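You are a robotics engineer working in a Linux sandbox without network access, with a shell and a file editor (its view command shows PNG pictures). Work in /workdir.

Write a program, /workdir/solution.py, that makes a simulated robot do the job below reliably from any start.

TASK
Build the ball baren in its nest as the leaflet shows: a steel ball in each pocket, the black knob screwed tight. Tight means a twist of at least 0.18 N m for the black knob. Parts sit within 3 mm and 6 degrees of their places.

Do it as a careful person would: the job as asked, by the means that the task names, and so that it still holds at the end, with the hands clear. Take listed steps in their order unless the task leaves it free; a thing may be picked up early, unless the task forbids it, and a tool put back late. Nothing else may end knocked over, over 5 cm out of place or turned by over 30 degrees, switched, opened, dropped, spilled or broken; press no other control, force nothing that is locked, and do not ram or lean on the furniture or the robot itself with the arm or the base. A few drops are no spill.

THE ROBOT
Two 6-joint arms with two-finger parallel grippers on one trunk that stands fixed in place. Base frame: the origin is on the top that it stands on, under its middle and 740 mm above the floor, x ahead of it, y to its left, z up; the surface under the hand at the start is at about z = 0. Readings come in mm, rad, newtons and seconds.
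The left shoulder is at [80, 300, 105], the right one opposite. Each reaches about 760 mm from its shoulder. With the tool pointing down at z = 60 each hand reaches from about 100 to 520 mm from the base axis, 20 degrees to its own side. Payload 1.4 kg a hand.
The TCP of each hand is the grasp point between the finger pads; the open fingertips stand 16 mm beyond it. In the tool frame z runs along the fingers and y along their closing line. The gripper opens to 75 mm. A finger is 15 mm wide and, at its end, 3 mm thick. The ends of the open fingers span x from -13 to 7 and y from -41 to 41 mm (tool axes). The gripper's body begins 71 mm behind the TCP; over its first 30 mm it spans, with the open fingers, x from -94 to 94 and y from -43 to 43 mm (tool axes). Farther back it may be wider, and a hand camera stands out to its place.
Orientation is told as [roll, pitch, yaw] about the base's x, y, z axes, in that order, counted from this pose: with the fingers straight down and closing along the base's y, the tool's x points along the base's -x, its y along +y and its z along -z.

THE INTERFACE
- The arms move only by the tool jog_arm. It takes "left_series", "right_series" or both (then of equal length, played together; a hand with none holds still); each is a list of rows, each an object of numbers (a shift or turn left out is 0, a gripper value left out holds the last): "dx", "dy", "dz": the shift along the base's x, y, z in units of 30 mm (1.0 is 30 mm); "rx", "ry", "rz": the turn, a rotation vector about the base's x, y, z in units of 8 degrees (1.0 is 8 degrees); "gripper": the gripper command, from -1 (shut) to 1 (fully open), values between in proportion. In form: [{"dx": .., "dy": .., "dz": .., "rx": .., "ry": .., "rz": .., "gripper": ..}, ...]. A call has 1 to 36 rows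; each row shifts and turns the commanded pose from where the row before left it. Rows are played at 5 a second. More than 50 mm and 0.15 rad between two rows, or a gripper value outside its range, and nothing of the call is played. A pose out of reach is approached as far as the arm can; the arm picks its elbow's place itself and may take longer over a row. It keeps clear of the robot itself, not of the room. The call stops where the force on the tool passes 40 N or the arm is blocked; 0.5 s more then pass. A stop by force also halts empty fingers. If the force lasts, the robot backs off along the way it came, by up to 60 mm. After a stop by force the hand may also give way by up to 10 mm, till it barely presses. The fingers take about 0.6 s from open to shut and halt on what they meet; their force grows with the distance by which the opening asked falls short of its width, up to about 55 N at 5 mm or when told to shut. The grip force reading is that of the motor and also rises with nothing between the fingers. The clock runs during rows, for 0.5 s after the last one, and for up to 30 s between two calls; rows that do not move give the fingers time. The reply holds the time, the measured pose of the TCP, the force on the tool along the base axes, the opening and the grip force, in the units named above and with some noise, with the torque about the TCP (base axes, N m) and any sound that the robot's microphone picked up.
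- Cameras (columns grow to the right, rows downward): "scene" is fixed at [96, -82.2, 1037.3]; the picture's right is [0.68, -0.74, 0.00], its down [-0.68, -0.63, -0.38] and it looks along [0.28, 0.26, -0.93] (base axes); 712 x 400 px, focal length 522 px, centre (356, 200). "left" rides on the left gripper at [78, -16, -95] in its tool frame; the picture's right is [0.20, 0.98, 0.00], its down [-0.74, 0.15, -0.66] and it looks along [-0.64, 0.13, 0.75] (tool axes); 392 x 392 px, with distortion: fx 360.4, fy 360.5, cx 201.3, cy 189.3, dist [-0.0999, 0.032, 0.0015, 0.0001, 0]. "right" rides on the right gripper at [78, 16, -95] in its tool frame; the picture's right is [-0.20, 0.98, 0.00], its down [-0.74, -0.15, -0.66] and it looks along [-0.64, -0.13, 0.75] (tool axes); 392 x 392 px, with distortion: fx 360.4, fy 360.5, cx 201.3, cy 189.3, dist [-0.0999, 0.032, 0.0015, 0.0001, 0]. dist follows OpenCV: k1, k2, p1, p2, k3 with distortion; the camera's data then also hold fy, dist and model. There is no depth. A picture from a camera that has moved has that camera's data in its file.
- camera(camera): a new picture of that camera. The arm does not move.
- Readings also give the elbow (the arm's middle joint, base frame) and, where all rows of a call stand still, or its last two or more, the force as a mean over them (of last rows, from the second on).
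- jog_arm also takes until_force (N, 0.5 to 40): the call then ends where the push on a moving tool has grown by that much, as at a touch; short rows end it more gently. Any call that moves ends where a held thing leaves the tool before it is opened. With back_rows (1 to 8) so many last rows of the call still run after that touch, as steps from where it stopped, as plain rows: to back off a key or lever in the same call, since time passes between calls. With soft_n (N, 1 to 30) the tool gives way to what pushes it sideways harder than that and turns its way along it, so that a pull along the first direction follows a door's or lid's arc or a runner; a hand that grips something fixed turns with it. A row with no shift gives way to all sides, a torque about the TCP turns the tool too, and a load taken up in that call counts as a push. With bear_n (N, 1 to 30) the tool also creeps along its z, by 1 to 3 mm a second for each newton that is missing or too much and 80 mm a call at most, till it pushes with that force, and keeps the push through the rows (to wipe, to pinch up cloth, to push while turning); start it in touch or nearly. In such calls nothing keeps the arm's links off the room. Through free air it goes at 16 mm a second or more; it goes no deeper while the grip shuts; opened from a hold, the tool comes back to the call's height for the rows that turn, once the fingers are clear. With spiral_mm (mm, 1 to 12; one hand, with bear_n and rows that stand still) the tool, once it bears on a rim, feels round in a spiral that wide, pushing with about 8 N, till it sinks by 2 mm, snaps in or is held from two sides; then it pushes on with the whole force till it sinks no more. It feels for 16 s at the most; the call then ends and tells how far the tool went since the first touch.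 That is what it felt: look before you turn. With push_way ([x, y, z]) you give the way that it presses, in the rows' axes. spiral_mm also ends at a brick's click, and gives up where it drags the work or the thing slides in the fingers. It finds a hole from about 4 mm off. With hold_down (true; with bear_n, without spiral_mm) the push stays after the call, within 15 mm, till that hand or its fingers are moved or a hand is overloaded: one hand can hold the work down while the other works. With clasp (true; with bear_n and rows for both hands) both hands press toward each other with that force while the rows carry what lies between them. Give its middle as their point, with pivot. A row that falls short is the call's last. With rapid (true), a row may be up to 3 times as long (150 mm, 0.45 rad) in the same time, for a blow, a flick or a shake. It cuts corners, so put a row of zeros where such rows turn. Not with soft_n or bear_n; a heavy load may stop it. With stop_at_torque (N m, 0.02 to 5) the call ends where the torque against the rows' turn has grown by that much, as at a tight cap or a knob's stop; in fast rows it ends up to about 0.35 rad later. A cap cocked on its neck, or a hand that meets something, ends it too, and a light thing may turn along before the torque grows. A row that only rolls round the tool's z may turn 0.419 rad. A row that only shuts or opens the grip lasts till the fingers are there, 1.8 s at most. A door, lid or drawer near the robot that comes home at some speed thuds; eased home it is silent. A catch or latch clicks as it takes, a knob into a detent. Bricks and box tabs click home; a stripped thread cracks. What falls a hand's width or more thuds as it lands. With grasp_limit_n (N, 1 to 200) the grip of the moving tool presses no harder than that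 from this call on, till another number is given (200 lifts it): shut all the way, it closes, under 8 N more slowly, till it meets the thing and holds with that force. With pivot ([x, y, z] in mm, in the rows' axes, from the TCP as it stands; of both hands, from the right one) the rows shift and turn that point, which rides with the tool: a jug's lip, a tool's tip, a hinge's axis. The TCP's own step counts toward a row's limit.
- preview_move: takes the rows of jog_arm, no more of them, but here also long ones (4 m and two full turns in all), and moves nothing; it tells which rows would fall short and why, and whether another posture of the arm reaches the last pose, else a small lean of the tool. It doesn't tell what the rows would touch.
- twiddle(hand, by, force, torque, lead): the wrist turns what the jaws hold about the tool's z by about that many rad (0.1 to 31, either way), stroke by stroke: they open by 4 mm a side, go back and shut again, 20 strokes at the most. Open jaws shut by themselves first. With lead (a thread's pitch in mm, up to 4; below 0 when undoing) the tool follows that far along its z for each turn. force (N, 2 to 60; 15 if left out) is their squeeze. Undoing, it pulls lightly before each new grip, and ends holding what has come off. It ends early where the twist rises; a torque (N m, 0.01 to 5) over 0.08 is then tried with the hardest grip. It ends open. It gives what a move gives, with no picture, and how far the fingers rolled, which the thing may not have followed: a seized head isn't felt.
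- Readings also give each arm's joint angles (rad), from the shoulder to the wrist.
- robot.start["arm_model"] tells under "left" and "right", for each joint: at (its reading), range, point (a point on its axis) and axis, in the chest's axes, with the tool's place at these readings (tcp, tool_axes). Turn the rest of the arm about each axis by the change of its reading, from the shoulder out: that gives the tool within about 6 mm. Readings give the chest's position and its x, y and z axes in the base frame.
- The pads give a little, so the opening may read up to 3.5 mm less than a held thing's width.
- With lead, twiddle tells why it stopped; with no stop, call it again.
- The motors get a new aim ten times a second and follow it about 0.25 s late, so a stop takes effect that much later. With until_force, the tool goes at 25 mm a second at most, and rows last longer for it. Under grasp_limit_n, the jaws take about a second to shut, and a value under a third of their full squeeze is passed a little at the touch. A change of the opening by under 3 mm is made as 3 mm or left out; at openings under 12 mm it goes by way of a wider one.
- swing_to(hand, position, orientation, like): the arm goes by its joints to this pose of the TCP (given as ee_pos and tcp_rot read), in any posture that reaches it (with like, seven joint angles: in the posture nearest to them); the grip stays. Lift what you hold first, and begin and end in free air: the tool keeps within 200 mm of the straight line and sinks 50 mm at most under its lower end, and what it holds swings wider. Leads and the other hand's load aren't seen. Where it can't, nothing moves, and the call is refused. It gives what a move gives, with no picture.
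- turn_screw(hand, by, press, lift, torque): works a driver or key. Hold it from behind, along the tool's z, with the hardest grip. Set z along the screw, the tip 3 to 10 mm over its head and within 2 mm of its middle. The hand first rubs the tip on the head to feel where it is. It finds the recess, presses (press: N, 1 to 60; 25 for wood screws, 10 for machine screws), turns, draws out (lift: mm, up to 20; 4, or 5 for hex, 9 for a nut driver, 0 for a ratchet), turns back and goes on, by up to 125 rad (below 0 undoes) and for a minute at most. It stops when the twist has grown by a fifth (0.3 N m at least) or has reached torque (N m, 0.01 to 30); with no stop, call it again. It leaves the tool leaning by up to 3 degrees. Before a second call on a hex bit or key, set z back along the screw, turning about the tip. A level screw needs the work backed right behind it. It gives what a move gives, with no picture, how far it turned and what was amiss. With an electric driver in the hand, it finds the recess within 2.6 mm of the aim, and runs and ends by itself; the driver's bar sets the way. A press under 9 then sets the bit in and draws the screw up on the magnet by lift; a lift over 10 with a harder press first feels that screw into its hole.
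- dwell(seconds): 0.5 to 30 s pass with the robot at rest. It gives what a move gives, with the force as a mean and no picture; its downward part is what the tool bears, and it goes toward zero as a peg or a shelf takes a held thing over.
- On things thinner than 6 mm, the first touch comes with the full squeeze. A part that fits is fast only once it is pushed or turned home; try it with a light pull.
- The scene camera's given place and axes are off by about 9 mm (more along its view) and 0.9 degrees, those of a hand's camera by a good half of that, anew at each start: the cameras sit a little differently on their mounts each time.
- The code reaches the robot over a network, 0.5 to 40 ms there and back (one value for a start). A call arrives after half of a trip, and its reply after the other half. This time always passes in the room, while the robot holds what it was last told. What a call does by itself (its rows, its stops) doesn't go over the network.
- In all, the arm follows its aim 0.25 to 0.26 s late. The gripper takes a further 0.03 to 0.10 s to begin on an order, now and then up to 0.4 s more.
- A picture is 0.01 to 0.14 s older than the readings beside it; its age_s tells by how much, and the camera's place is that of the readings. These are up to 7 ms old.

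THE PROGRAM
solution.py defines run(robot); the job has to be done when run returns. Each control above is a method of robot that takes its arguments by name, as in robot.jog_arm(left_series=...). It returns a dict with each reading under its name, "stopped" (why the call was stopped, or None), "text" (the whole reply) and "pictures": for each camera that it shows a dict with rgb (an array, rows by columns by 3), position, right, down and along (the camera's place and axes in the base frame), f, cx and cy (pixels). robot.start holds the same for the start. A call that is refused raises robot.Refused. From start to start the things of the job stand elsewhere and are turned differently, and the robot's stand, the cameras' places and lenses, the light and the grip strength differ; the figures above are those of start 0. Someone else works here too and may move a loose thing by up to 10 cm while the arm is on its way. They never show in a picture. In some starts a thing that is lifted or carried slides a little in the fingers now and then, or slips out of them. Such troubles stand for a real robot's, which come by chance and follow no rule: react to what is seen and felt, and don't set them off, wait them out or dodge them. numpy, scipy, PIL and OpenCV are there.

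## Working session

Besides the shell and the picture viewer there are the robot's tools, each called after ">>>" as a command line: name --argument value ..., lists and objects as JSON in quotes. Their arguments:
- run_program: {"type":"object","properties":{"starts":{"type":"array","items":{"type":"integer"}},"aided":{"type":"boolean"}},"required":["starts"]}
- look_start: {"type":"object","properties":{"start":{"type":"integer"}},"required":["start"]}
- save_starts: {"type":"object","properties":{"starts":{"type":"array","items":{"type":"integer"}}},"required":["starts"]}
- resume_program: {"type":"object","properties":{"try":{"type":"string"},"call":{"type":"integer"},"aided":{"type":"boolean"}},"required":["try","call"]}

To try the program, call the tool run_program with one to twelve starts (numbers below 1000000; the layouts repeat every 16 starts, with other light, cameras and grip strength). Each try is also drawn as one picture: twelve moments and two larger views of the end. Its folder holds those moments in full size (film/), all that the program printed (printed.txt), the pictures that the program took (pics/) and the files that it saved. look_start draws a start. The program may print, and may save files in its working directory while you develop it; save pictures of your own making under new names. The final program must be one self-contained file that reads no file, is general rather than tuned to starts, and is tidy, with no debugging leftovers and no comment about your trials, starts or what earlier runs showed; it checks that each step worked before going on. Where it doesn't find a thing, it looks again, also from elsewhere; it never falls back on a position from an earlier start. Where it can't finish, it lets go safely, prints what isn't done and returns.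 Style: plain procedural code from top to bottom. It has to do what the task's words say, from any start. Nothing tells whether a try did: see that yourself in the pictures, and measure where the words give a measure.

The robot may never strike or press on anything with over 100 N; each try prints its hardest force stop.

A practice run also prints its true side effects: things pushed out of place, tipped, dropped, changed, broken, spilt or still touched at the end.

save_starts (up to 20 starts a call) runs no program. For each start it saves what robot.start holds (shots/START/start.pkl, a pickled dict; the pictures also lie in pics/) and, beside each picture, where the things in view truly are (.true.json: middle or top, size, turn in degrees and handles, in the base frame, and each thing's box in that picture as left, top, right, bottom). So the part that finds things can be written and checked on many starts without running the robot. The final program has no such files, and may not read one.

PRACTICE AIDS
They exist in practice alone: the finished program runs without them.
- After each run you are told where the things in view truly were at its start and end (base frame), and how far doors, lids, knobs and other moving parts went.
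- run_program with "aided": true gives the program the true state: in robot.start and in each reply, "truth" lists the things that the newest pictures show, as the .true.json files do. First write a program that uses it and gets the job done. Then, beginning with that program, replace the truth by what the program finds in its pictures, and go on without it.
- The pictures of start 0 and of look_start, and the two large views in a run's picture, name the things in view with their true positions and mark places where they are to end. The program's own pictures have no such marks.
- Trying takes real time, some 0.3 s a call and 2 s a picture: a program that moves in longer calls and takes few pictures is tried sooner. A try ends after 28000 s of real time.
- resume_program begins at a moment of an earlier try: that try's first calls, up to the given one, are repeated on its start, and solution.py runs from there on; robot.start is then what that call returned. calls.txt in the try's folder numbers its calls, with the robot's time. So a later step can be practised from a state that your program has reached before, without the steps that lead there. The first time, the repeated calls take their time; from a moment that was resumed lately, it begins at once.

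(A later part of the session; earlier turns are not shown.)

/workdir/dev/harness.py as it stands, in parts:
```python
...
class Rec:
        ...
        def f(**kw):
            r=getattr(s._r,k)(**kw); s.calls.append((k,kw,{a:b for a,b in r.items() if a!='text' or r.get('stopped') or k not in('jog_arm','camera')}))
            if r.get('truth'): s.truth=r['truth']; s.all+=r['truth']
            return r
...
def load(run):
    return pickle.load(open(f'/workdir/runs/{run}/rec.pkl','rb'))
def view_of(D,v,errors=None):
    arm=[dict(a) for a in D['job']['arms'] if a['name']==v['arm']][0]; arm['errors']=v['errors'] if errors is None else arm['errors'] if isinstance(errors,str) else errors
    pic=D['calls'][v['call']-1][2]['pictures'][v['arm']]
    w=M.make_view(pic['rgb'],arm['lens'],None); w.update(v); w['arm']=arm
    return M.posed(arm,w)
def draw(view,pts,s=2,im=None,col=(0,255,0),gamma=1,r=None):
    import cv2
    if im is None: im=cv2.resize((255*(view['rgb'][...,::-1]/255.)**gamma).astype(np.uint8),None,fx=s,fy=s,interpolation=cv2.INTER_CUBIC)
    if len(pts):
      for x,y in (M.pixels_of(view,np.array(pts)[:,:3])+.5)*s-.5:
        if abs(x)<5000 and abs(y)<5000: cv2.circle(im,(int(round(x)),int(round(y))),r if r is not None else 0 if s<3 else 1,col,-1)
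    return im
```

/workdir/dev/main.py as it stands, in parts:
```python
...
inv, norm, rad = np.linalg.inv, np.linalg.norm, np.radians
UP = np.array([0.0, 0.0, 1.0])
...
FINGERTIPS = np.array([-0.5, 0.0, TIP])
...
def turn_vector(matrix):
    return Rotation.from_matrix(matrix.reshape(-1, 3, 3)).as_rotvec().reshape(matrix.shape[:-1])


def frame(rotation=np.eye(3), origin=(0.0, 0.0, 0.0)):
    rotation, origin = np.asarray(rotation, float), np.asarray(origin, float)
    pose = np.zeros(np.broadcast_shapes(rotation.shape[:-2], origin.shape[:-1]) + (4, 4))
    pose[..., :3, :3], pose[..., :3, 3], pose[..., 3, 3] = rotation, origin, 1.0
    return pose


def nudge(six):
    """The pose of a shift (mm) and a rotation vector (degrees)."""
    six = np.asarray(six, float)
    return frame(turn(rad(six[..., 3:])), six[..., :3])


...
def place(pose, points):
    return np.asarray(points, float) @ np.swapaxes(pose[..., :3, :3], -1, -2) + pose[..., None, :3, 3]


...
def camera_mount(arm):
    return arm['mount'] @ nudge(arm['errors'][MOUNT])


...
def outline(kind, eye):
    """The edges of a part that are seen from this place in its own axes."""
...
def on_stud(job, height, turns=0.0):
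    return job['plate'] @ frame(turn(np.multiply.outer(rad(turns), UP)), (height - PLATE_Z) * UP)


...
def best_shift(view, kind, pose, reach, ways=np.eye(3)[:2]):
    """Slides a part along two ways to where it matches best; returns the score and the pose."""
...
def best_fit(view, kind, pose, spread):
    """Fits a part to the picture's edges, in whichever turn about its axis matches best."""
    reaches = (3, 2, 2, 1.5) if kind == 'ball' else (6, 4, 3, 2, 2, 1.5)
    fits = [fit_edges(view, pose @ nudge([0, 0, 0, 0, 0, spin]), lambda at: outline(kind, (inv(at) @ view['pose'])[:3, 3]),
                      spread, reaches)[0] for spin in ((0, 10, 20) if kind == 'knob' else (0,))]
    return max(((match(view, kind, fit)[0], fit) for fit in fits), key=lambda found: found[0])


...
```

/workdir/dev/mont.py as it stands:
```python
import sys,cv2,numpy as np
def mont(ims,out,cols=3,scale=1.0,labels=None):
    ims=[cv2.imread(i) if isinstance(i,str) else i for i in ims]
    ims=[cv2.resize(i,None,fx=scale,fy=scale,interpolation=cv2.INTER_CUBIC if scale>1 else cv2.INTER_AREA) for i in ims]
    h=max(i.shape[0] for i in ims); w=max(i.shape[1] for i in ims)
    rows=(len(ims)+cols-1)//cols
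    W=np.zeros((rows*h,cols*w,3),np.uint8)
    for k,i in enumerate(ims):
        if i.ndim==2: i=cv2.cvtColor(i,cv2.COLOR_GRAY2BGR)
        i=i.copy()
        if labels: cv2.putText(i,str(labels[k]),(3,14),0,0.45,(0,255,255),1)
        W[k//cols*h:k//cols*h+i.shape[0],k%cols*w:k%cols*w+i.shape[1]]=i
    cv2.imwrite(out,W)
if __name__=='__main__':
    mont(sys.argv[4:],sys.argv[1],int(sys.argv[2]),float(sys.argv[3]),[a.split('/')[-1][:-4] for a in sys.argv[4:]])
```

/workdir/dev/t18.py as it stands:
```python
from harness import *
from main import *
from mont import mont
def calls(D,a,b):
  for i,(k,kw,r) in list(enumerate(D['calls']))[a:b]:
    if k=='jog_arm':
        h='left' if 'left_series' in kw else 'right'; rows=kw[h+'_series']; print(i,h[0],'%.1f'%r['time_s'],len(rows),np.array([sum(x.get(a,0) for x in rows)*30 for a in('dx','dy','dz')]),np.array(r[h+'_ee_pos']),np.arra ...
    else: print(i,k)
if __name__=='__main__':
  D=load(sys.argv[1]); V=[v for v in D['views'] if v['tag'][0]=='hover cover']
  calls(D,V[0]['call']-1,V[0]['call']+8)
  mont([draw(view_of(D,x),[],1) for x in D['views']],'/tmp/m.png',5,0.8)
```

```bash
cd /workdir/dev; head -c 2500 ../runs/020_start17/log.txt; python - <<'E'
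from t18 import *
D=load('020_start17')
calls(D,10,70)
E
```

```text
354 examine left True ring [470 276  13] t20 s0.91 
359 grasp ring [ 3.1 -0.  19.1] w44.5
362 measure_grip ring [-0.5  0.1  2. ] [-1.1 -1.3 -0.2]
371 measure_grip ring [-0.4  0.3  0.1] [ 1.  -0.9 -0.1]
388 find_hole ring left False n16 (0.1 1.6 z-1.4) (-0.1 -0.0 z-1.8) (2.3 -0.3 z-2.0) (-0.4 -1.6 z-1.7) (-1.8 -0.7 z-1.7) (1.2 1.9 z-1.9) (0.7 -0.8 z-1.3) (-0.2 -0.1 z-1.6) (-1.1 1.0 z-1.7) (0.1 2.0 z-1.6) (1.2 0.6 z-1.9) (0.5 -2.4 z-1.8) (-2.2 0.3 z-1.8) (1.1 -1.8 z-1.5) (0.2 -2.0 z-1.6) (-2.1 1.4 z-1.4)
393 measure_grip ring [ 0.4 -0.3 -0.2] [-0.6 -0.1  0. ]
400 measure_grip ring [-1.7  0.   2.3] [ 0.4 -0.9 -0.1]
417 find_hole ring left False n16 (-0.0 1.1 z-2.5) (-0.2 0.1 z-2.4) (1.2 -1.8 z-2.6) (0.6 -0.1 z-2.6) (-1.3 -0.6 z-2.5) (-0.1 -0.8 z-2.5) (1.2 1.7 z-2.6) (-0.8 0.9 z-2.6) (1.7 0.3 z-2.8) (-0.1 -2.8 z-2.5) (-3.0 0.5 z-2.6) (-0.4 0.7 z-2.9) (-1.9 -1.7 z-2.6) (0.6 2.8 z-2.6) (-2.3 2.6 z-2.8) (1.5 -0.8 z-2.6)
422 measure_grip ring [ 1.4 -0.1 -2.1] [-0.1 -0.3 -0. ]
428 measure_grip ring [-1.7  0.2  2.2] [ 0.4 -1.1 -0.1]
445 find_hole ring left False n16 (-1.4 1.6 z-2.6) (0.6 -1.3 z-2.5) (0.3 0.1 z-2.4) (-1.3 0.2 z-2.4) (0.5 0.0 z-2.4) (-0.1 2.6 z-2.5) (-0.8 -0.5 z-2.5) (0.4 1.2 z-2.4) (2.8 -0.1 z-2.8) (-0.3 -2.7 z-2.7) (0.7 1.5 z-2.9) (-1.7 -2.0 z-2.7) (2.2 0.5 z-2.5) (0.3 -1.5 z-2.3) (2.7 -1.8 z-2.3) (-1.6 -1.1 z-2.3)
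450 measure_grip ring [ 1.7 -0.1 -2.4] [0. 0. 0.]
457 settle 2.8
459 measure_grip ring [-2.3  0.1  3.1] [ 0.4 -1.3 -0.1]
460 find_hole ring left True n1 (-0.7 -1.0 z-3.1)
465 measure_grip ring [ 1.9 -0.1 -2.6] [-0.2  0.5  0. ]
473 settle 2.3
475 measure_grip ring [ 0.9 -0.2 -1.2] [-0.2  0.5  0. ]
477 find_hole ring left True n2 (-1.8 1.8 z-1.7) (0.8 -0.9 z-4.5)
482 measure_grip ring [ 0.1  0.  -0.2] [ 0. -0. -0.]
488 measure_grip ring [-1.5  0.1  2.1] [ 0.3 -0.9 -0.1]
505 find_hole ring left False n16 (1.3 -1.3 z-2.0) (-0.4 -0.2 z-2.0) (-0.1 2.7 z-2.0) (0.8 -0.5 z-2.2) (-0.5 1.0 z-2.0) (1.3 1.3 z-1.9) (-1.0 -1.8 z-2.1) (-0.8 -0.3 z-1.9) (-2.4 0.6 z-2.1) (-0.0 2.0 z-2.2) (0.9 -0.3 z-2.3) (-0.8 -2.2 z-2.2) (2.3 0.1 z-1.8) (-1.0 -0.9 z-2.0) (-1.0 0.1 z-2.1) (0.1 -1.2 z-2.1)
510 measure_grip ring [ 1.1 -0.1 -1.6] [-0.1  0.2  0. ]
517 measure_grip ring [-0.7  0.2  1. ] [ 0.4 -0.4 -0.1]
534 find_hole ring left False n16 (-0.8 0.7 z-2.5) (-0.1 -1.0 z-2.0) (-0.1 0.6 z-2.3) (-0.3 0.0 z-2.3) (2.1 -0.2 z-2.1) (2.1 0.2 z-2.1) (-1.9 -0.4 z-2.1) (1.2 2.3 z-2.1) (0.8 -1.4 z-2.0) (0.7 1.1 z-2.2) (-1.1 -2.4 z-2.2) (-0.8 1.8 z-2.2) (-2.3 2.4 z-2.2) (1.2 -010 l 639.0 6 [ 0.   0.1 20.1] [468.5 276.   44.2] [ 1.4 -0.3 -2.5] 44.5 21.1 None []
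11 l 642.6 15 [-172.2 -280.7   60.8] [295.4  -2.2 105.6] [ 2.3 -4.3  1. ] 44.5 20.9 None []
12 camera
13 l 643.8 3 [-0. -2.  1.] [295.7  -7.1 109. ] [-2.4  3.8 -1.8] 44.5 20.7 None []
14 l 645.2 4 [-0.4  2.8 -7.4] [294.4  -2.1 102.3] [0.2 1.1 2.3] 44.5 20.5 None []
15 l 646.1 2 [ 1.  -2.3 -0.7] [294.6  -2.4  99.2] [-1.9  4.5 -1.6] 44.5 20.3 None []
16 l 647.1 2 [ 0.7 -2.   2.4] [296.8  -5.7 102.4] [-1.2  1.7 -1.1] 44.5 20.7 None []
17 l 649.4 9 [ -1.7   0.9 -32.9] [294.1  -6.2  70. ] [ 0.5 -0.7  1.6] 49.0 24.5 None []
18 l 650.6 3 [ 1.   1.2 -2.5] [295.7  -4.4  66.7] [-3.8  3.9 -1. ] 49.0 25.0 None []
19 l 651.5 2 [-0.6 -0.6  0.8] [295.2  -4.8  66.9] [-1.2  2.  -0.4] 49.0 24.7 None []
20 l 654.5 12 [-0.1 -0.2  0. ] [295.1  -6.7  68.7] [-1.8  0.8 -1.6] 49.0 25.0 None []
21 camera
22 l 657.5 12 [  0.1   3.  -10.3] [295.3  -2.3  62.9] [-4.5  2.4 13.9] 49.0 24.9 None []
23 l 660.5 12 [-0.1 -1.6  0. ] [295.1  -3.8  62.5] [-3.5  2.1 14.6] 49.0 25.2 None []
24 l 663.4 12 [ 1.1 -0.5  0. ] [297.5  -4.1  62.3] [-3.5  3.2 16.2] 49.0 24.9 None []
25 l 666.4 12 [-2.3 -0.7  0. ] [294.8  -5.4  62.6] [-2.7  1.8 13.5] 49.0 24.6 None []
26 l 669.3 12 [-0.6  1.6  0. ] [293.4  -4.5  62.6] [-3.9  4.9 12.1] 49.0 24.9 None []
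27 l 672.2 12 [2.8 0.7 0. ] [296.4  -2.   62.4] [-4.1  4.1 16.1] 49.0 25.3 None []
28 l 675.2 12 [-0.2 -1.9  0. ] [295.9  -4.6  63. ] [-1.2  1.1 11. ] 49.0 25.4 None []
29 l 678.1 12 [-1.7  1.3  0. ] [294.9  -3.9  62.7] [-3.6  3.1 11.4] 49.0 24.3 None []
30 l 681.1 12 [-1.3  1.1  0. ] [294.1  -2.8  62.6] [-2.4  1.9 13.7] 49.0 24.7 None []
31 l 684.0 12 [ 2.1 -0.5  0. ] [295.3  -1.9  62.7] [-2.6  1.8 13.8] 49.0 25.2 None []
32 l 686.9 12 [ 0.9 -1.5  0. ] [296.4  -3.3  62.4] [-5.4  4.5 14. ] 49.0 24.7 None []
33 l 689.9 12 [-0.2 -2.6  0. ] [295.8  -6.3  62.6] [-2.2  2.8 14.1] 49.0 24.9 None []
34 l 692.8 12 [-3.   2.9  0. ] [293.   -3.6  62.5] [-2.9  3.2 13. ] 49.0 25.1 None []
35 l 695.8 12 [ 4.2 -1.8  0. ] [296.3  -5.7  62.8] [-3.1  2.3 12.7] 49.0 24.7 None []
36 l 698.7 12 [-2.6 -0.2  0. ] [295.3  -5.8  62.7] [-2.3  1.3 14. ] 49.0 25.0 None []
37 l 701.6 12 [-2.2  4.   0. ] [293.   -2.4  62.9] [-1.1  1.7 12.2] 49.0 24.5 None []
38 l 704.6 12 [ 0. -0.  9.] [294.5  -2.6  66.5] [-0.4  1.  -1.3] 49.0 25.4 None []
39 l 707.5 12 [ 0.3  0.6 39.9] [293.6  -2.1 105. ] [ 0.2 -0.7 -3.2] 49.0 25.0 None []
40 l 708.7 3 [0.  0.  1.5] [293.2  -2.6 107.1] [ 0.7 -0.6 -3.5] 49.0 25.3 None []
41 l 710.0 4 [-0.  20.1 -0.3] [294.3  17.2 107.6] [ 2.9 -3.5  1. ] 49.0 24.8 None []
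42 l 711.2 3 [  1.6 -20.4  -1. ] [296.3  -1.1 107.6] [-1.1  1.4  0. ] 49.0 24.4 None []
43 camera
44 l 712.5 3 [-0.7 -5.5 -0.9] [293.5  -7.6 106.6] [-2.8  4.  -2.1] 49.0 24.9 None []
45 l 713.6 3 [ 2.4  0.8 -4.8] [295.6  -6.  101.5] [-3.4  2.6 -1.9] 49.0 24.2 None []
46 l 716.0 9 [ -0.2  -1.2 -31.9] [293.8  -7.   68.9] [1.  0.  1.7] 49.0 24.8 None []
47 l 716.9 2 [ 1.7 -0.5 -1.2] [295.1  -6.4  67.3] [-2.2  2.2 -0.5] 49.0 24.3 None []
48 l 717.9 2 [ 0.4 -1.1  0.4] [294.8  -7.1  67.3] [-2.7  4.3 -1.8] 49.0 24.4 None []
49 l 720.8 12 [ 0.7 -0.4  0. ] [297.6  -8.   68.7] [-3.7  3.4 -1. ] 49.0 24.2 None []
50 camera
51 l 723.9 12 [-2.4  3.9 -9. ] [295.1  -3.1  63.2] [-3.6  1.  10.3] 49.0 24.5 None []
52 l 726.8 12 [ 0.  -1.1  0. ] [294.9  -4.1  63.3] [-2.  -0.1 10. ] 49.0 24.5 None []
53 l 729.8 12 [ 1.2 -0.6  0. ] [296.3  -5.9  63. ] [-1.5  1.5 11.3] 49.0 24.6 None []
54 l 732.7 12 [-0.2  1.8  0. ] [295.6  -4.2  63. ] [-1.   0.8 11.7] 49.0 24.5 None []
55 l 735.7 12 [-1.6 -0.9  0. ] [293.8  -4.8  63.2] [-2.3  1.2 12.3] 49.0 24.5 None []
56 l 738.6 12 [ 1.3 -0.9  0. ] [295.   -5.   63.2] [-1.9  0.5 10.9] 49.0 24.3 None []
57 l 741.6 12 [1.6 1.8 0. ] [296.3  -2.5  63. ] [-2.   0.8 11.7] 49.0 24.8 None []
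58 l 744.5 12 [-2.7 -0.7  0. ] [294.4  -3.3  63.1] [-3.4  1.9 11. ] 49.0 24.8 None []
59 l 747.5 12 [ 2.8 -0.9  0. ] [296.8  -4.   62.9] [-2.8  2.4 12. ] 49.0 25.1 None []
60 l 750.4 12 [-2.2 -2.3  0. ] [295.   -7.   63.2] [-1.6  1.6 12. ] 49.0 24.2 None []
61 l 753.3 12 [-1.9  3.3  0. ] [292.2  -3.7  63.1] [-2.8  1.5 11.4] 49.0 24.2 None []
62 l 756.3 12 [1.5 1.5 0. ] [294.7  -3.5  62.8] [-1.5  0.9 11.5] 49.0 25.2 None []
63 l 759.2 12 [-1.1 -2.7  0. ] [293.2  -5.8  63.1] [-1.7  1.4 10.8] 49.0 24.6 None []
64 l 762.2 12 [1.4 4.2 0. ] [295.6  -1.3  63. ] [-1.1  0.5 11. ] 49.0 24.4 None []
65 l 765.1 12 [-2.1 -0.8  0. ] [292.8  -1.6  62.8] [-2.3  1.8 10.6] 49.0 24.5 None []
66 l 768.0 12 [ 4.3 -3.6  0. ] [296.6  -5.   63.1] [-1.8  1.2 12.1] 49.0 24.5 None []
67 l 771.0 12 [ 0. -0.  9.] [298.   -7.5  68.3] [ 0.4 -1.3 -0.6] 49.0 24.6 None []
68 l 773.9 12 [ 0.3  0.6 39.4] [297.9  -6.  107.1] [ 1.  -0.8 -3.1] 49.0 24.5 None []
69 l 775.1 3 [-0.  -0.   0.7] [298.2  -6.  107.3] [ 0.4 -0.5 -3.1] 49.0 24.7 None []
```

View /workdir/start0/pics/000_scene.png

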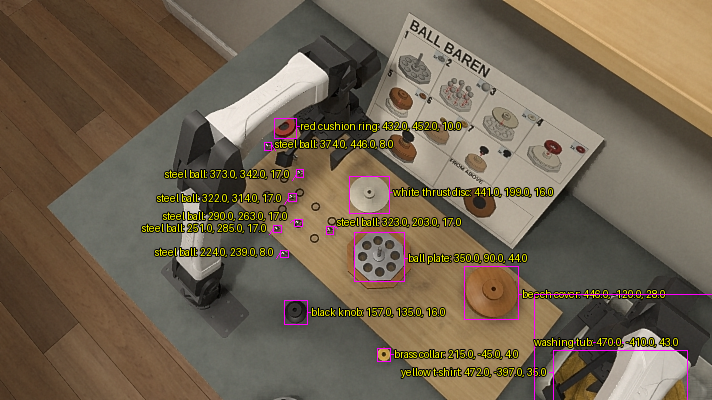

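```bash
cd /workdir/dev; cat > t35.py <<'E'
from t18 import *
D=load('020_start17'); ims=[]
print([ (v['call'],v['tag'][1][-1]) for v in D['views']][:22])
for v in D['views']:
    if v['call'] in (13,22,51,126):
        ims.append(draw(view_of(D,v),[],3,gamma=.8)[200:900,200:1000])
import cv2
cv2.imwrite('/tmp/m.png',np.vstack([np.hstack(ims[:2]),np.hstack(ims[2:4])]))
E
python t35.py; python - <<'E'
import sys; sys.path.insert(0,'/workdir/dev')
from t18 import *
D=load('020_start17')
calls(D,100,135)
E
```

```text
[(3, 'look_at'), (5, 'look_at'), (13, 'measure_grip'), (22, 'measure_grip'), (44, 'measure_grip'), (51, 'measure_grip'), (73, 'measure_grip'), (79, 'measure_grip'), (101, 'measure_grip'), (110, 'measure_grip'), (116, 'measure_grip'), (126, 'measure_grip'), (133, 'measure_grip'), (139, 'measure_grip'), (161, 'measure_grip'), (168, 'measure_grip'), (190, 'measure_grip'), (200, 'measure_grip'), (220, 'measure_grip'), (228, 'measure_grip'), (248, 'measure_grip'), (255, 'measure_grip')]
100 camera
101 l 844.7 3 [ 3.  -4.2 -1.2] [296.7  -8.1 106.3] [ 1.4 -1.9 -0.1] 49.0 24.3 None []
102 l 845.8 3 [-0.6  0.4 -4.3] [295.1  -7.6 102. ] [-0.7  3.8 -0.1] 49.0 24.5 None []
103 l 848.2 9 [  0.6  -0.3 -32.2] [294.5  -5.3  70.4] [0.8 1.2 2.4] 49.0 24.1 None []
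104 l 849.3 3 [ 1.4 -3.  -2.4] [294.8  -6.8  66.3] [-3.3  3.1 -1.1] 49.0 23.9 None []
105 l 850.2 2 [ 1.  -1.4  1.6] [297.6 -10.1  69.6] [-2.6  4.1 -0.2] 49.0 24.3 None []
106 l 851.2 2 [-1.7  1.9 -1.7] [296.8  -8.6  68. ] [ 1.4 -3.5  1.2] 49.0 24.0 None []
107 l 852.1 2 [-1.   0.4 -0.1] [294.7  -6.8  66. ] [ 2.2 -5.1  0.5] 49.0 24.8 None []
108 l 855.1 12 [ 1.2 -1.6  0. ] [295.5  -6.9  65.9] [-0.1  0.2 -1.1] 49.0 25.0 None []
109 camera
110 l 858.2 12 [-1.2  3.2 -5.4] [293.6  -4.7  63.4] [-2.7  1.1 10.3] 49.0 24.5 None []
111 l 861.5 14 [ 0.3  0.7 45.2] [295.   -7.1 104.4] [-0.4 -0.6 -3.1] 49.0 24.5 None []
112 l 862.9 4 [0.  0.1 4.1] [295.2  -6.8 108.7] [ 1.  -0.3 -3.2] 49.0 24.1 None []
113 l 864.4 5 [ -0.  -20.1   0.3] [295.3 -27.  112. ] [-2.3  5.2 -2.5] 49.0 24.6 None []
114 l 865.6 3 [-0.7 24.  -3.4] [297.4  -2.9 107.4] [ 3.4 -4.   0.5] 49.0 25.0 None []
115 camera
116 l 866.9 3 [-0.6 -3.5 -0.2] [294.4  -1.8 106.5] [ 3.2 -3.6  2.2] 49.0 24.6 None []
117 l 868.2 4 [ 2.3 -4.7 -4.3] [295.9  -6.2 103.9] [-0.2 -0.1  3. ] 49.0 24.7 None []
118 l 869.2 2 [ 0.9 -0.3 -1.7] [296.2  -7.1 102.2] [-1.   0.3  1.8] 49.0 24.0 None []
119 l 871.5 9 [  0.3   0.1 -32.1] [297.4  -8.5  68.9] [-1.5  1.1  1.1] 49.0 24.3 None []
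120 l 872.4 2 [-0.8  1.4 -0.7] [297.1  -8.5  68.6] [-0.6 -0.6  2.2] 49.0 24.5 None []
121 l 873.4 2 [-0.6  1.4 -0.4] [296.5  -5.7  66.5] [ 2.2 -4.3  0.6] 49.0 24.2 None []
122 l 874.3 2 [ 0.  -1.4  1.7] [296.1  -7.   67.3] [-0.5  0.6 -3. ] 49.0 24.7 None []
123 l 875.3 2 [ 0.4 -0.1  0.9] [298.3  -7.5  69.4] [ 1.4 -2.4 -0.2] 49.0 24.4 None []
124 l 878.2 12 [-1.8  0.5  0. ] [294.3  -7.3  70.4] [ 1.9 -4.1  0.2] 49.0 24.3 None []
125 camera
126 l 881.3 12 [  3.5  -0.7 -11.9] [296.   -6.3  62.8] [-3.3  3.6 15.6] 49.0 24.4 None []
127 l 884.2 12 [ 1.8 -1.8  0. ] [298.5  -9.1  60. ] [ 0.5 -0.4  1.4] 49.0 24.6 None []
128 l 887.6 14 [ 0.3  0.8 46.6] [300.4 -10.2 104.7] [ 1.  -1.2 -2.1] 49.0 24.7 None []
129 l 888.7 3 [0.  0.  1.9] [299.8 -10.4 106.7] [ 0.7 -0.1 -4. ] 49.0 25.1 None []
130 l 890.1 4 [-0.  20.1 -0.3] [300.9  11.6 108.5] [ 2.2 -4.2  1.4] 49.0 24.4 None []
131 l 891.2 3 [ -2.9 -19.   -1.9] [293.2  -7.6 105.9] [-3.7  3.8 -2.6] 49.0 24.7 None []
132 camera
133 l 892.5 3 [4.6 0.  0.5] [297.8  -7.3 106.1] [-0.2 -0.6  0.4] 49.0 24.3 None []
134 l 893.8 3 [ 0.1 -0.5 -4.6] [298.9  -8.1 101.4] [-1.7  2.2 -0.1] 49.0 24.4 None []
```

View /tmp/m.png

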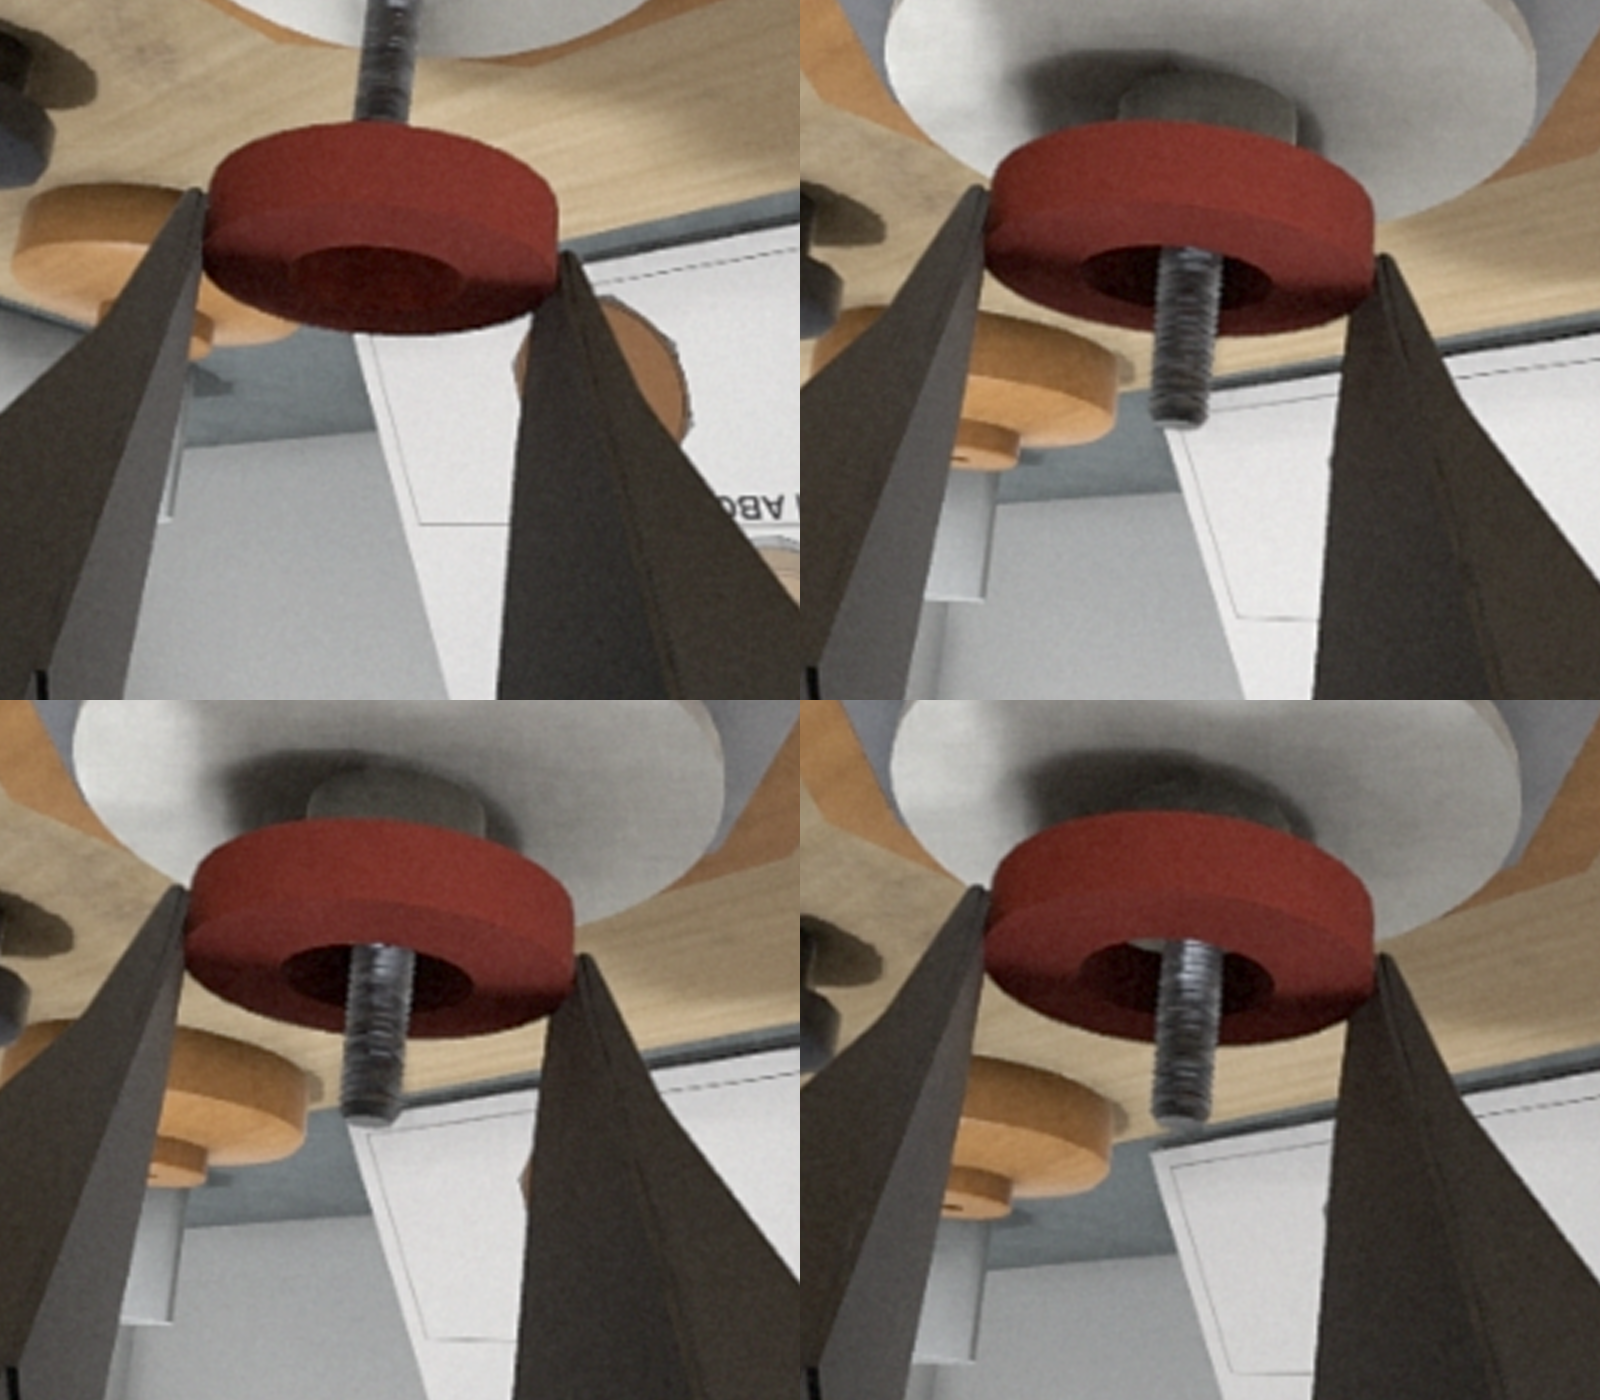

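```bash
cd /workdir/dev; cat > t35.py <<'E'
from t18 import *
D=load('020_start17'); ims=[]
for v in D['views'][:22]:
    w=view_of(D,v); job=dict(D['job']); job['plate']=v['plate']
    print(v['call'],v['plate'][:2,3], v['tool'][:3,3], v['width'], end=' ')
    # fit the disc
    s,p=best_fit(w,'disc',on_stud(job,28),[5,5,.7,.3,.3,3]); print('disc',round(s,2),p[:3,3],end=' ')
    s,p=best_fit(w,'disc',on_stud(job,28),[5,5,5,.3,.3,3]); print('free',round(s,2),p[:3,3])
E
python t35.py; cat ../runs/018_start17/log.txt | tail -30 | cut -c1-200
```

```text
3 [297.7 -11.1] [434.  257.3  53. ] 63.6 disc 0.0 [297.7 -11.1  28. ] free 0.0 [297.7 -11.1  28. ]
5 [297.7 -11.1] [436.6 301.4  49.6] 63.6 disc 0.0 [297.7 -11.1  28. ] free 0.0 [297.7 -11.1  28. ]
13 [297.7 -11.1] [291.9  -1.8 102. ] 44.5 disc 0.72 [298.  -11.4  28.8] free 0.72 [297.9 -11.2  29. ]
22 [298.  -11.4] [292.   -5.9  65.4] 49.0 disc 0.57 [298.8 -10.5  28.8] free 0.57 [298.7 -10.4  28.9]
44 [298.7 -10.4] [292.6  -1.1 104.1] 49.0 disc 0.72 [297.9 -13.3  28.5] free 0.72 [297.8 -13.2  28.6]
51 [298.1 -13.5] [294.2  -7.   65.3] 49.0 disc 0.59 [299.2 -12.   28.7] free 0.59 [299.2 -12.   28.8]
73 [299.5 -12.3] [293.1  -3.4 101.4] 49.0 disc 0.71 [299.1 -12.7  28.8] free 0.71 [299.  -12.6  29. ]
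79 [299.3 -13. ] [293.9  -6.3  64.9] 49.0 disc 0.53 [299.  -12.9  28.7] free 0.53 [299.  -12.8  28.8]
101 [298.3 -12.3] [289.6  -2.8 104.5] 49.0 disc 0.74 [298.1 -13.7  28.5] free 0.74 [298.  -13.6  28.5]
110 [298.2 -13.8] [292.2  -5.5  62.3] 49.0 disc 0.54 [299.4 -12.5  28.7] free 0.54 [299.3 -12.5  28.8]
116 [298.7 -11.9] [293.8  -2.5 103.9] 49.0 disc 0.72 [298.8 -12.7  28.9] free 0.72 [298.7 -12.6  29. ]
126 [299.2 -13.2] [291.3  -6.4  66.8] 49.0 disc 0.5 [299.3 -12.9  29.1] free 0.5 [299.2 -12.8  29.2]
133 [299.5 -13.2] [289.9  -7.  102.3] 49.0 disc 0.7 [299.  -12.9  28.6] free 0.7 [298.9 -12.9  28.7]
139 [299.2 -13.2] [293.6  -7.5  62.3] 49.0 disc 0.55 [299.8 -12.3  28.7] free 0.55 [299.8 -12.2  28.7]
161 [299.  -11.9] [294.4  -4.5 104.9] 49.0 disc 0.72 [298.6 -13.4  28.9] free 0.72 [298.4 -13.2  29.1]
168 [298.9 -13.7] [294.4  -7.3  63.5] 49.0 disc 0.53 [299.5 -13.   28.6] free 0.53 [299.5 -13.   28.7]
190 [299.6 -13.1] [292.2  -5.9 104.2] 49.0 disc 0.71 [298.4 -13.9  28.4] free 0.71 [298.3 -13.8  28.5]
200 [298.4 -14. ] [294.8  -8.7  63.7] 49.0 disc 0.57 [299.6 -13.1  28.7] free 0.57 [299.6 -13.   28.8]
220 [299.  -12.5] [294.   -7.1 103.4] 48.6 disc 0.79 [299.6 -13.3  29. ] free 0.79 [299.5 -13.2  29.2]
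228 [299.9 -13.6] [296.3  -9.8  63.5] 48.6 disc 0.56 [299.7 -13.4  28.6] free 0.56 [299.7 -13.4  28.7]
248 [299.1 -12.9] [295.   -7.6 103.2] 48.6 disc 0.84 [298.6 -14.3  28.8] free 0.84 [298.5 -14.2  28.9]
255 [298.9 -14.6] [295.7  -9.8  64. ] 48.6 disc 0.57 [300.1 -13.4  28.6] free 0.56 [300.  -13.3  28.6]
220 examine left True disc [370 115  16] t0 s1.17 
227 grasp disc [ 0.   0.  20.9] w21.8
230 measure_grip disc [ 0.1 -0.  -0.8] [ 0.2  0.2 -0. ]
239 measure_grip disc [-0.5  0.   0.1] [ 0.  -0.2  0. ]
248 measure_grip disc [-0. -0.  0.] [-0. -0.  0.]
255 measure_grip disc [ 0.  0. -0.] [0. 0. 0.]
264 measure_grip disc [-0. -0. -0.] [ 0. -0.  0.]
271 play stopped in row 3 (left hand): it sank and bears again, or is held from two 
274 measure_grip disc [-0.  0. -0.] [ 0.  -0.1  0. ]
281 play stopped in row 3 (left hand): it sank and bears again, or is held from two 
284 measure_grip disc [ 0.1  0.  -0.1] [0.3 0.2 0. ]
291 play stopped in row 3 (left hand): it sank and bears again, or is held from two 
294 measure_grip disc [ 0.  0. -0.] [0.2 0.2 0.1]
301 play stopped in row 3 (left hand): it sank and bears again, or is held from two 
304 measure_grip disc [ 0.1  0.  -0. ] [0.2 0.3 0.1]
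314 measure_grip disc [-0.  -0.  -0.1] [-0.  -0.1  0.1]
324 measure_grip disc [ 0.  0. -0.] [0.  0.1 0.1]
334 measure_grip disc [ 0.  0. -0.] [0.1 0.2 0.1]
347 slide_on disc True
349 find_on_stud disc [297 -11  36] t0 s0.94 [-0.4 -0.3 28.8] 
mark disc 349
354 examine left True ring [471 276  12] t18 s0.87 
362 grasp ring None w63.6
```

```bash
cd /workdir/dev; cat > t35.py <<'E'
from t18 import *
import cv2
D=load('020_start17'); ims=[]
V={v['call']:v for v in D['views']}
w=view_of(D,V[22]); arm=w['arm']
R=w['tool'][:3,:3].T
grip=frame(R,[2.6,0,21])
for c in (22,44,51,73,79,101,110,116,126,133,139):
    w=view_of(D,V[c]); fh=dict(w,pose=camera_mount(arm))
    g=grip
    for _ in range(2): s,g=best_fit(fh,'ring',g,[2,1,2,1.5,3,1.5])
    print(c,round(s,2),g[:3,3],np.degrees(turn_vector(g[:3,:3]@grip[:3,:3].T)))
    if c in (22,44):
        e=outline('ring',(inv(g)@fh['pose'])[:3,3])
        ims.append(draw(fh,place(g,e[:,:3]),5,gamma=.6)[480:1130,600:1400])
cv2.imwrite('/tmp/m.png',np.hstack(ims))
E
python t35.py
```

```text
22 0.9 [ 3.2 -0.  20.4] [-0.2  0.1  0.1]
44 0.92 [ 3.2 -0.1 20.3] [-0.1 -0.7  0.1]
51 0.89 [ 3.1 -0.  20.3] [-0.1 -0.8  0.1]
73 0.95 [ 3.  -0.  20.4] [-0.1 -1.9  0. ]
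79 0.87 [ 3.1 -0.  20.2] [-0.2 -1.9  0.1]
101 0.93 [ 2.9 -0.1 20.3] [-0.3 -3.   0.2]
110 0.9 [ 3.  -0.  20.2] [-0.2 -3.   0.1]
116 0.96 [ 2.9 -0.1 20.2] [-0.1 -3.7  0.1]
126 0.87 [ 2.9 -0.1 20.2] [-0.2 -3.6  0.1]
133 0.95 [ 3.  -0.1 20.1] [-0.2 -3.7  0.1]
139 0.95 [ 3.  -0.1 20.1] [-0.2 -3.7  0.1]
```

View /tmp/m.png

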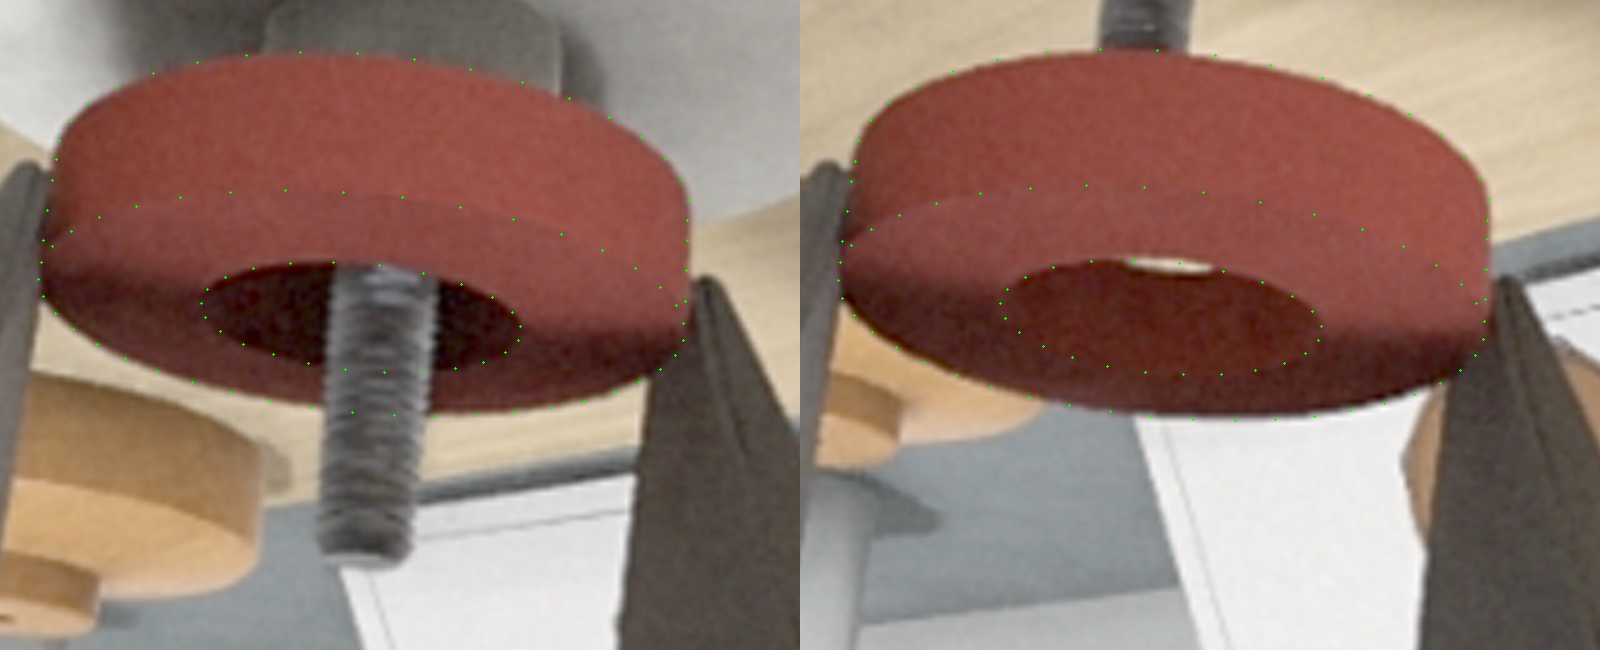

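```bash
cd /workdir/dev; cat > t35.py <<'E'
from t18 import *
import cv2
D=load('020_start17'); ims=[]
V={v['call']:v for v in D['views']}
w=view_of(D,V[22]); arm=w['arm']
R=w['tool'][:3,:3].T
grip=frame(R,[2.6,0,21]); kind='ring'
for c in (22,44,51,73,79):
    view=view_of(D,V[c]); 
    from_hand, pads = dict(view, pose=camera_mount(arm)), frame(origin=FINGERTIPS - 4 * UP)
    tried = [(*best_shift(from_hand, kind, pads @ nudge([0, 0, 0, 0, swing, 0]) @ inv(pads) @ grip, 8, np.eye(3)[::2]), swing)
             for swing in (0, -7, 7, -15, 15, -24, 24, -35, 35)]
    tried.sort(key=lambda way: 0.003 * abs(way[2]) - way[0])
    starts = [grip] + [pose for _, pose, _ in tried[:2]]
    F=[]
    for p in starts:
        s,g=best_fit(from_hand, kind, p, [2, 1, 2, 1.5, 3, 1.5]); F.append((s,g)); 
        s2,g2=best_fit(from_hand, kind, g, [2, 1, 2, 1.5, 3, 1.5])
        print(c,p[:3,3],'->',round(s,3),g[:3,3],round(s2,3),g2[:3,3],np.degrees(turn_vector(g[:3,:3]@R.T)))
    grip=max(F,key=lambda f:f[0])[1]
E
python t35.py
```

```text
22 [ 2.6  0.  21. ] -> 0.899 [ 3.1 -0.  20.5] 0.899 [ 3.2 -0.  20.4] [-0.2  0.1  0.1]
22 [ 1.6  0.  22.9] -> 0.901 [ 2.9  0.  20.8] 0.899 [ 3.1 -0.  20.5] [-0.2 -0.   0.1]
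22 [-0.5  0.  23.3] -> 0.904 [ 2.4  0.  21.5] 0.9 [ 3.1 -0.  20.6] [-0.1 -0.3  0.2]
44 [ 2.4  0.  21.5] -> 0.922 [ 3.  -0.  20.6] 0.921 [ 3.1 -0.  20.3] [-0.1 -0.8  0.1]
44 [ 2.4  0.  21.5] -> 0.922 [ 3.  -0.  20.6] 0.921 [ 3.1 -0.  20.3] [-0.1 -0.8  0.1]
44 [-0.   0.  14.6] -> 0.789 [-0.5  0.1 14.3] 0.796 [-0.5  0.2 14.4] [ 0.6 16.5 -0.4]
51 [ 3.  -0.  20.6] -> 0.886 [ 3.1 -0.  20.4] 0.886 [ 3.2 -0.  20.3] [-0.1 -0.8  0.1]
51 [ 1.  -0.  23.5] -> 0.892 [ 2.6  0.  21.1] 0.887 [ 3.1 -0.  20.4] [-0.1 -1.   0.1]
51 [ 1.9 -0.  18. ] -> 0.647 [ 2.8 -0.3 16.1] 0.633 [ 4.  -0.2 14.3] [-0.8 -7.2  0.5]
73 [ 2.6  0.  21.1] -> 0.95 [ 2.9 -0.  20.5] 0.95 [ 3.  -0.  20.4] [-0.1 -1.9  0.1]
73 [ 2.6  0.  21.1] -> 0.95 [ 2.9 -0.  20.5] 0.95 [ 3.  -0.  20.4] [-0.1 -1.9  0.1]
73 [-2.4  0.  27.2] -> 0.946 [-0.3  0.4 25. ] 0.958 [ 1.6  0.3 22.3] [-0.1 -3.6  0.2]
79 [ 2.9 -0.  20.5] -> 0.875 [ 3.1 -0.  20.3] 0.875 [ 3.1 -0.  20.3] [-0.1 -1.9  0.1]
79 [ 2.9 -0.  20.5] -> 0.875 [ 3.1 -0.  20.3] 0.875 [ 3.1 -0.  20.3] [-0.1 -1.9  0.1]
79 [-3.  -0.  27.6] -> 0.874 [-0.7  0.3 25.3] 0.89 [ 2.   0.2 21.8] [-0.3 -4.2  0.3]
```

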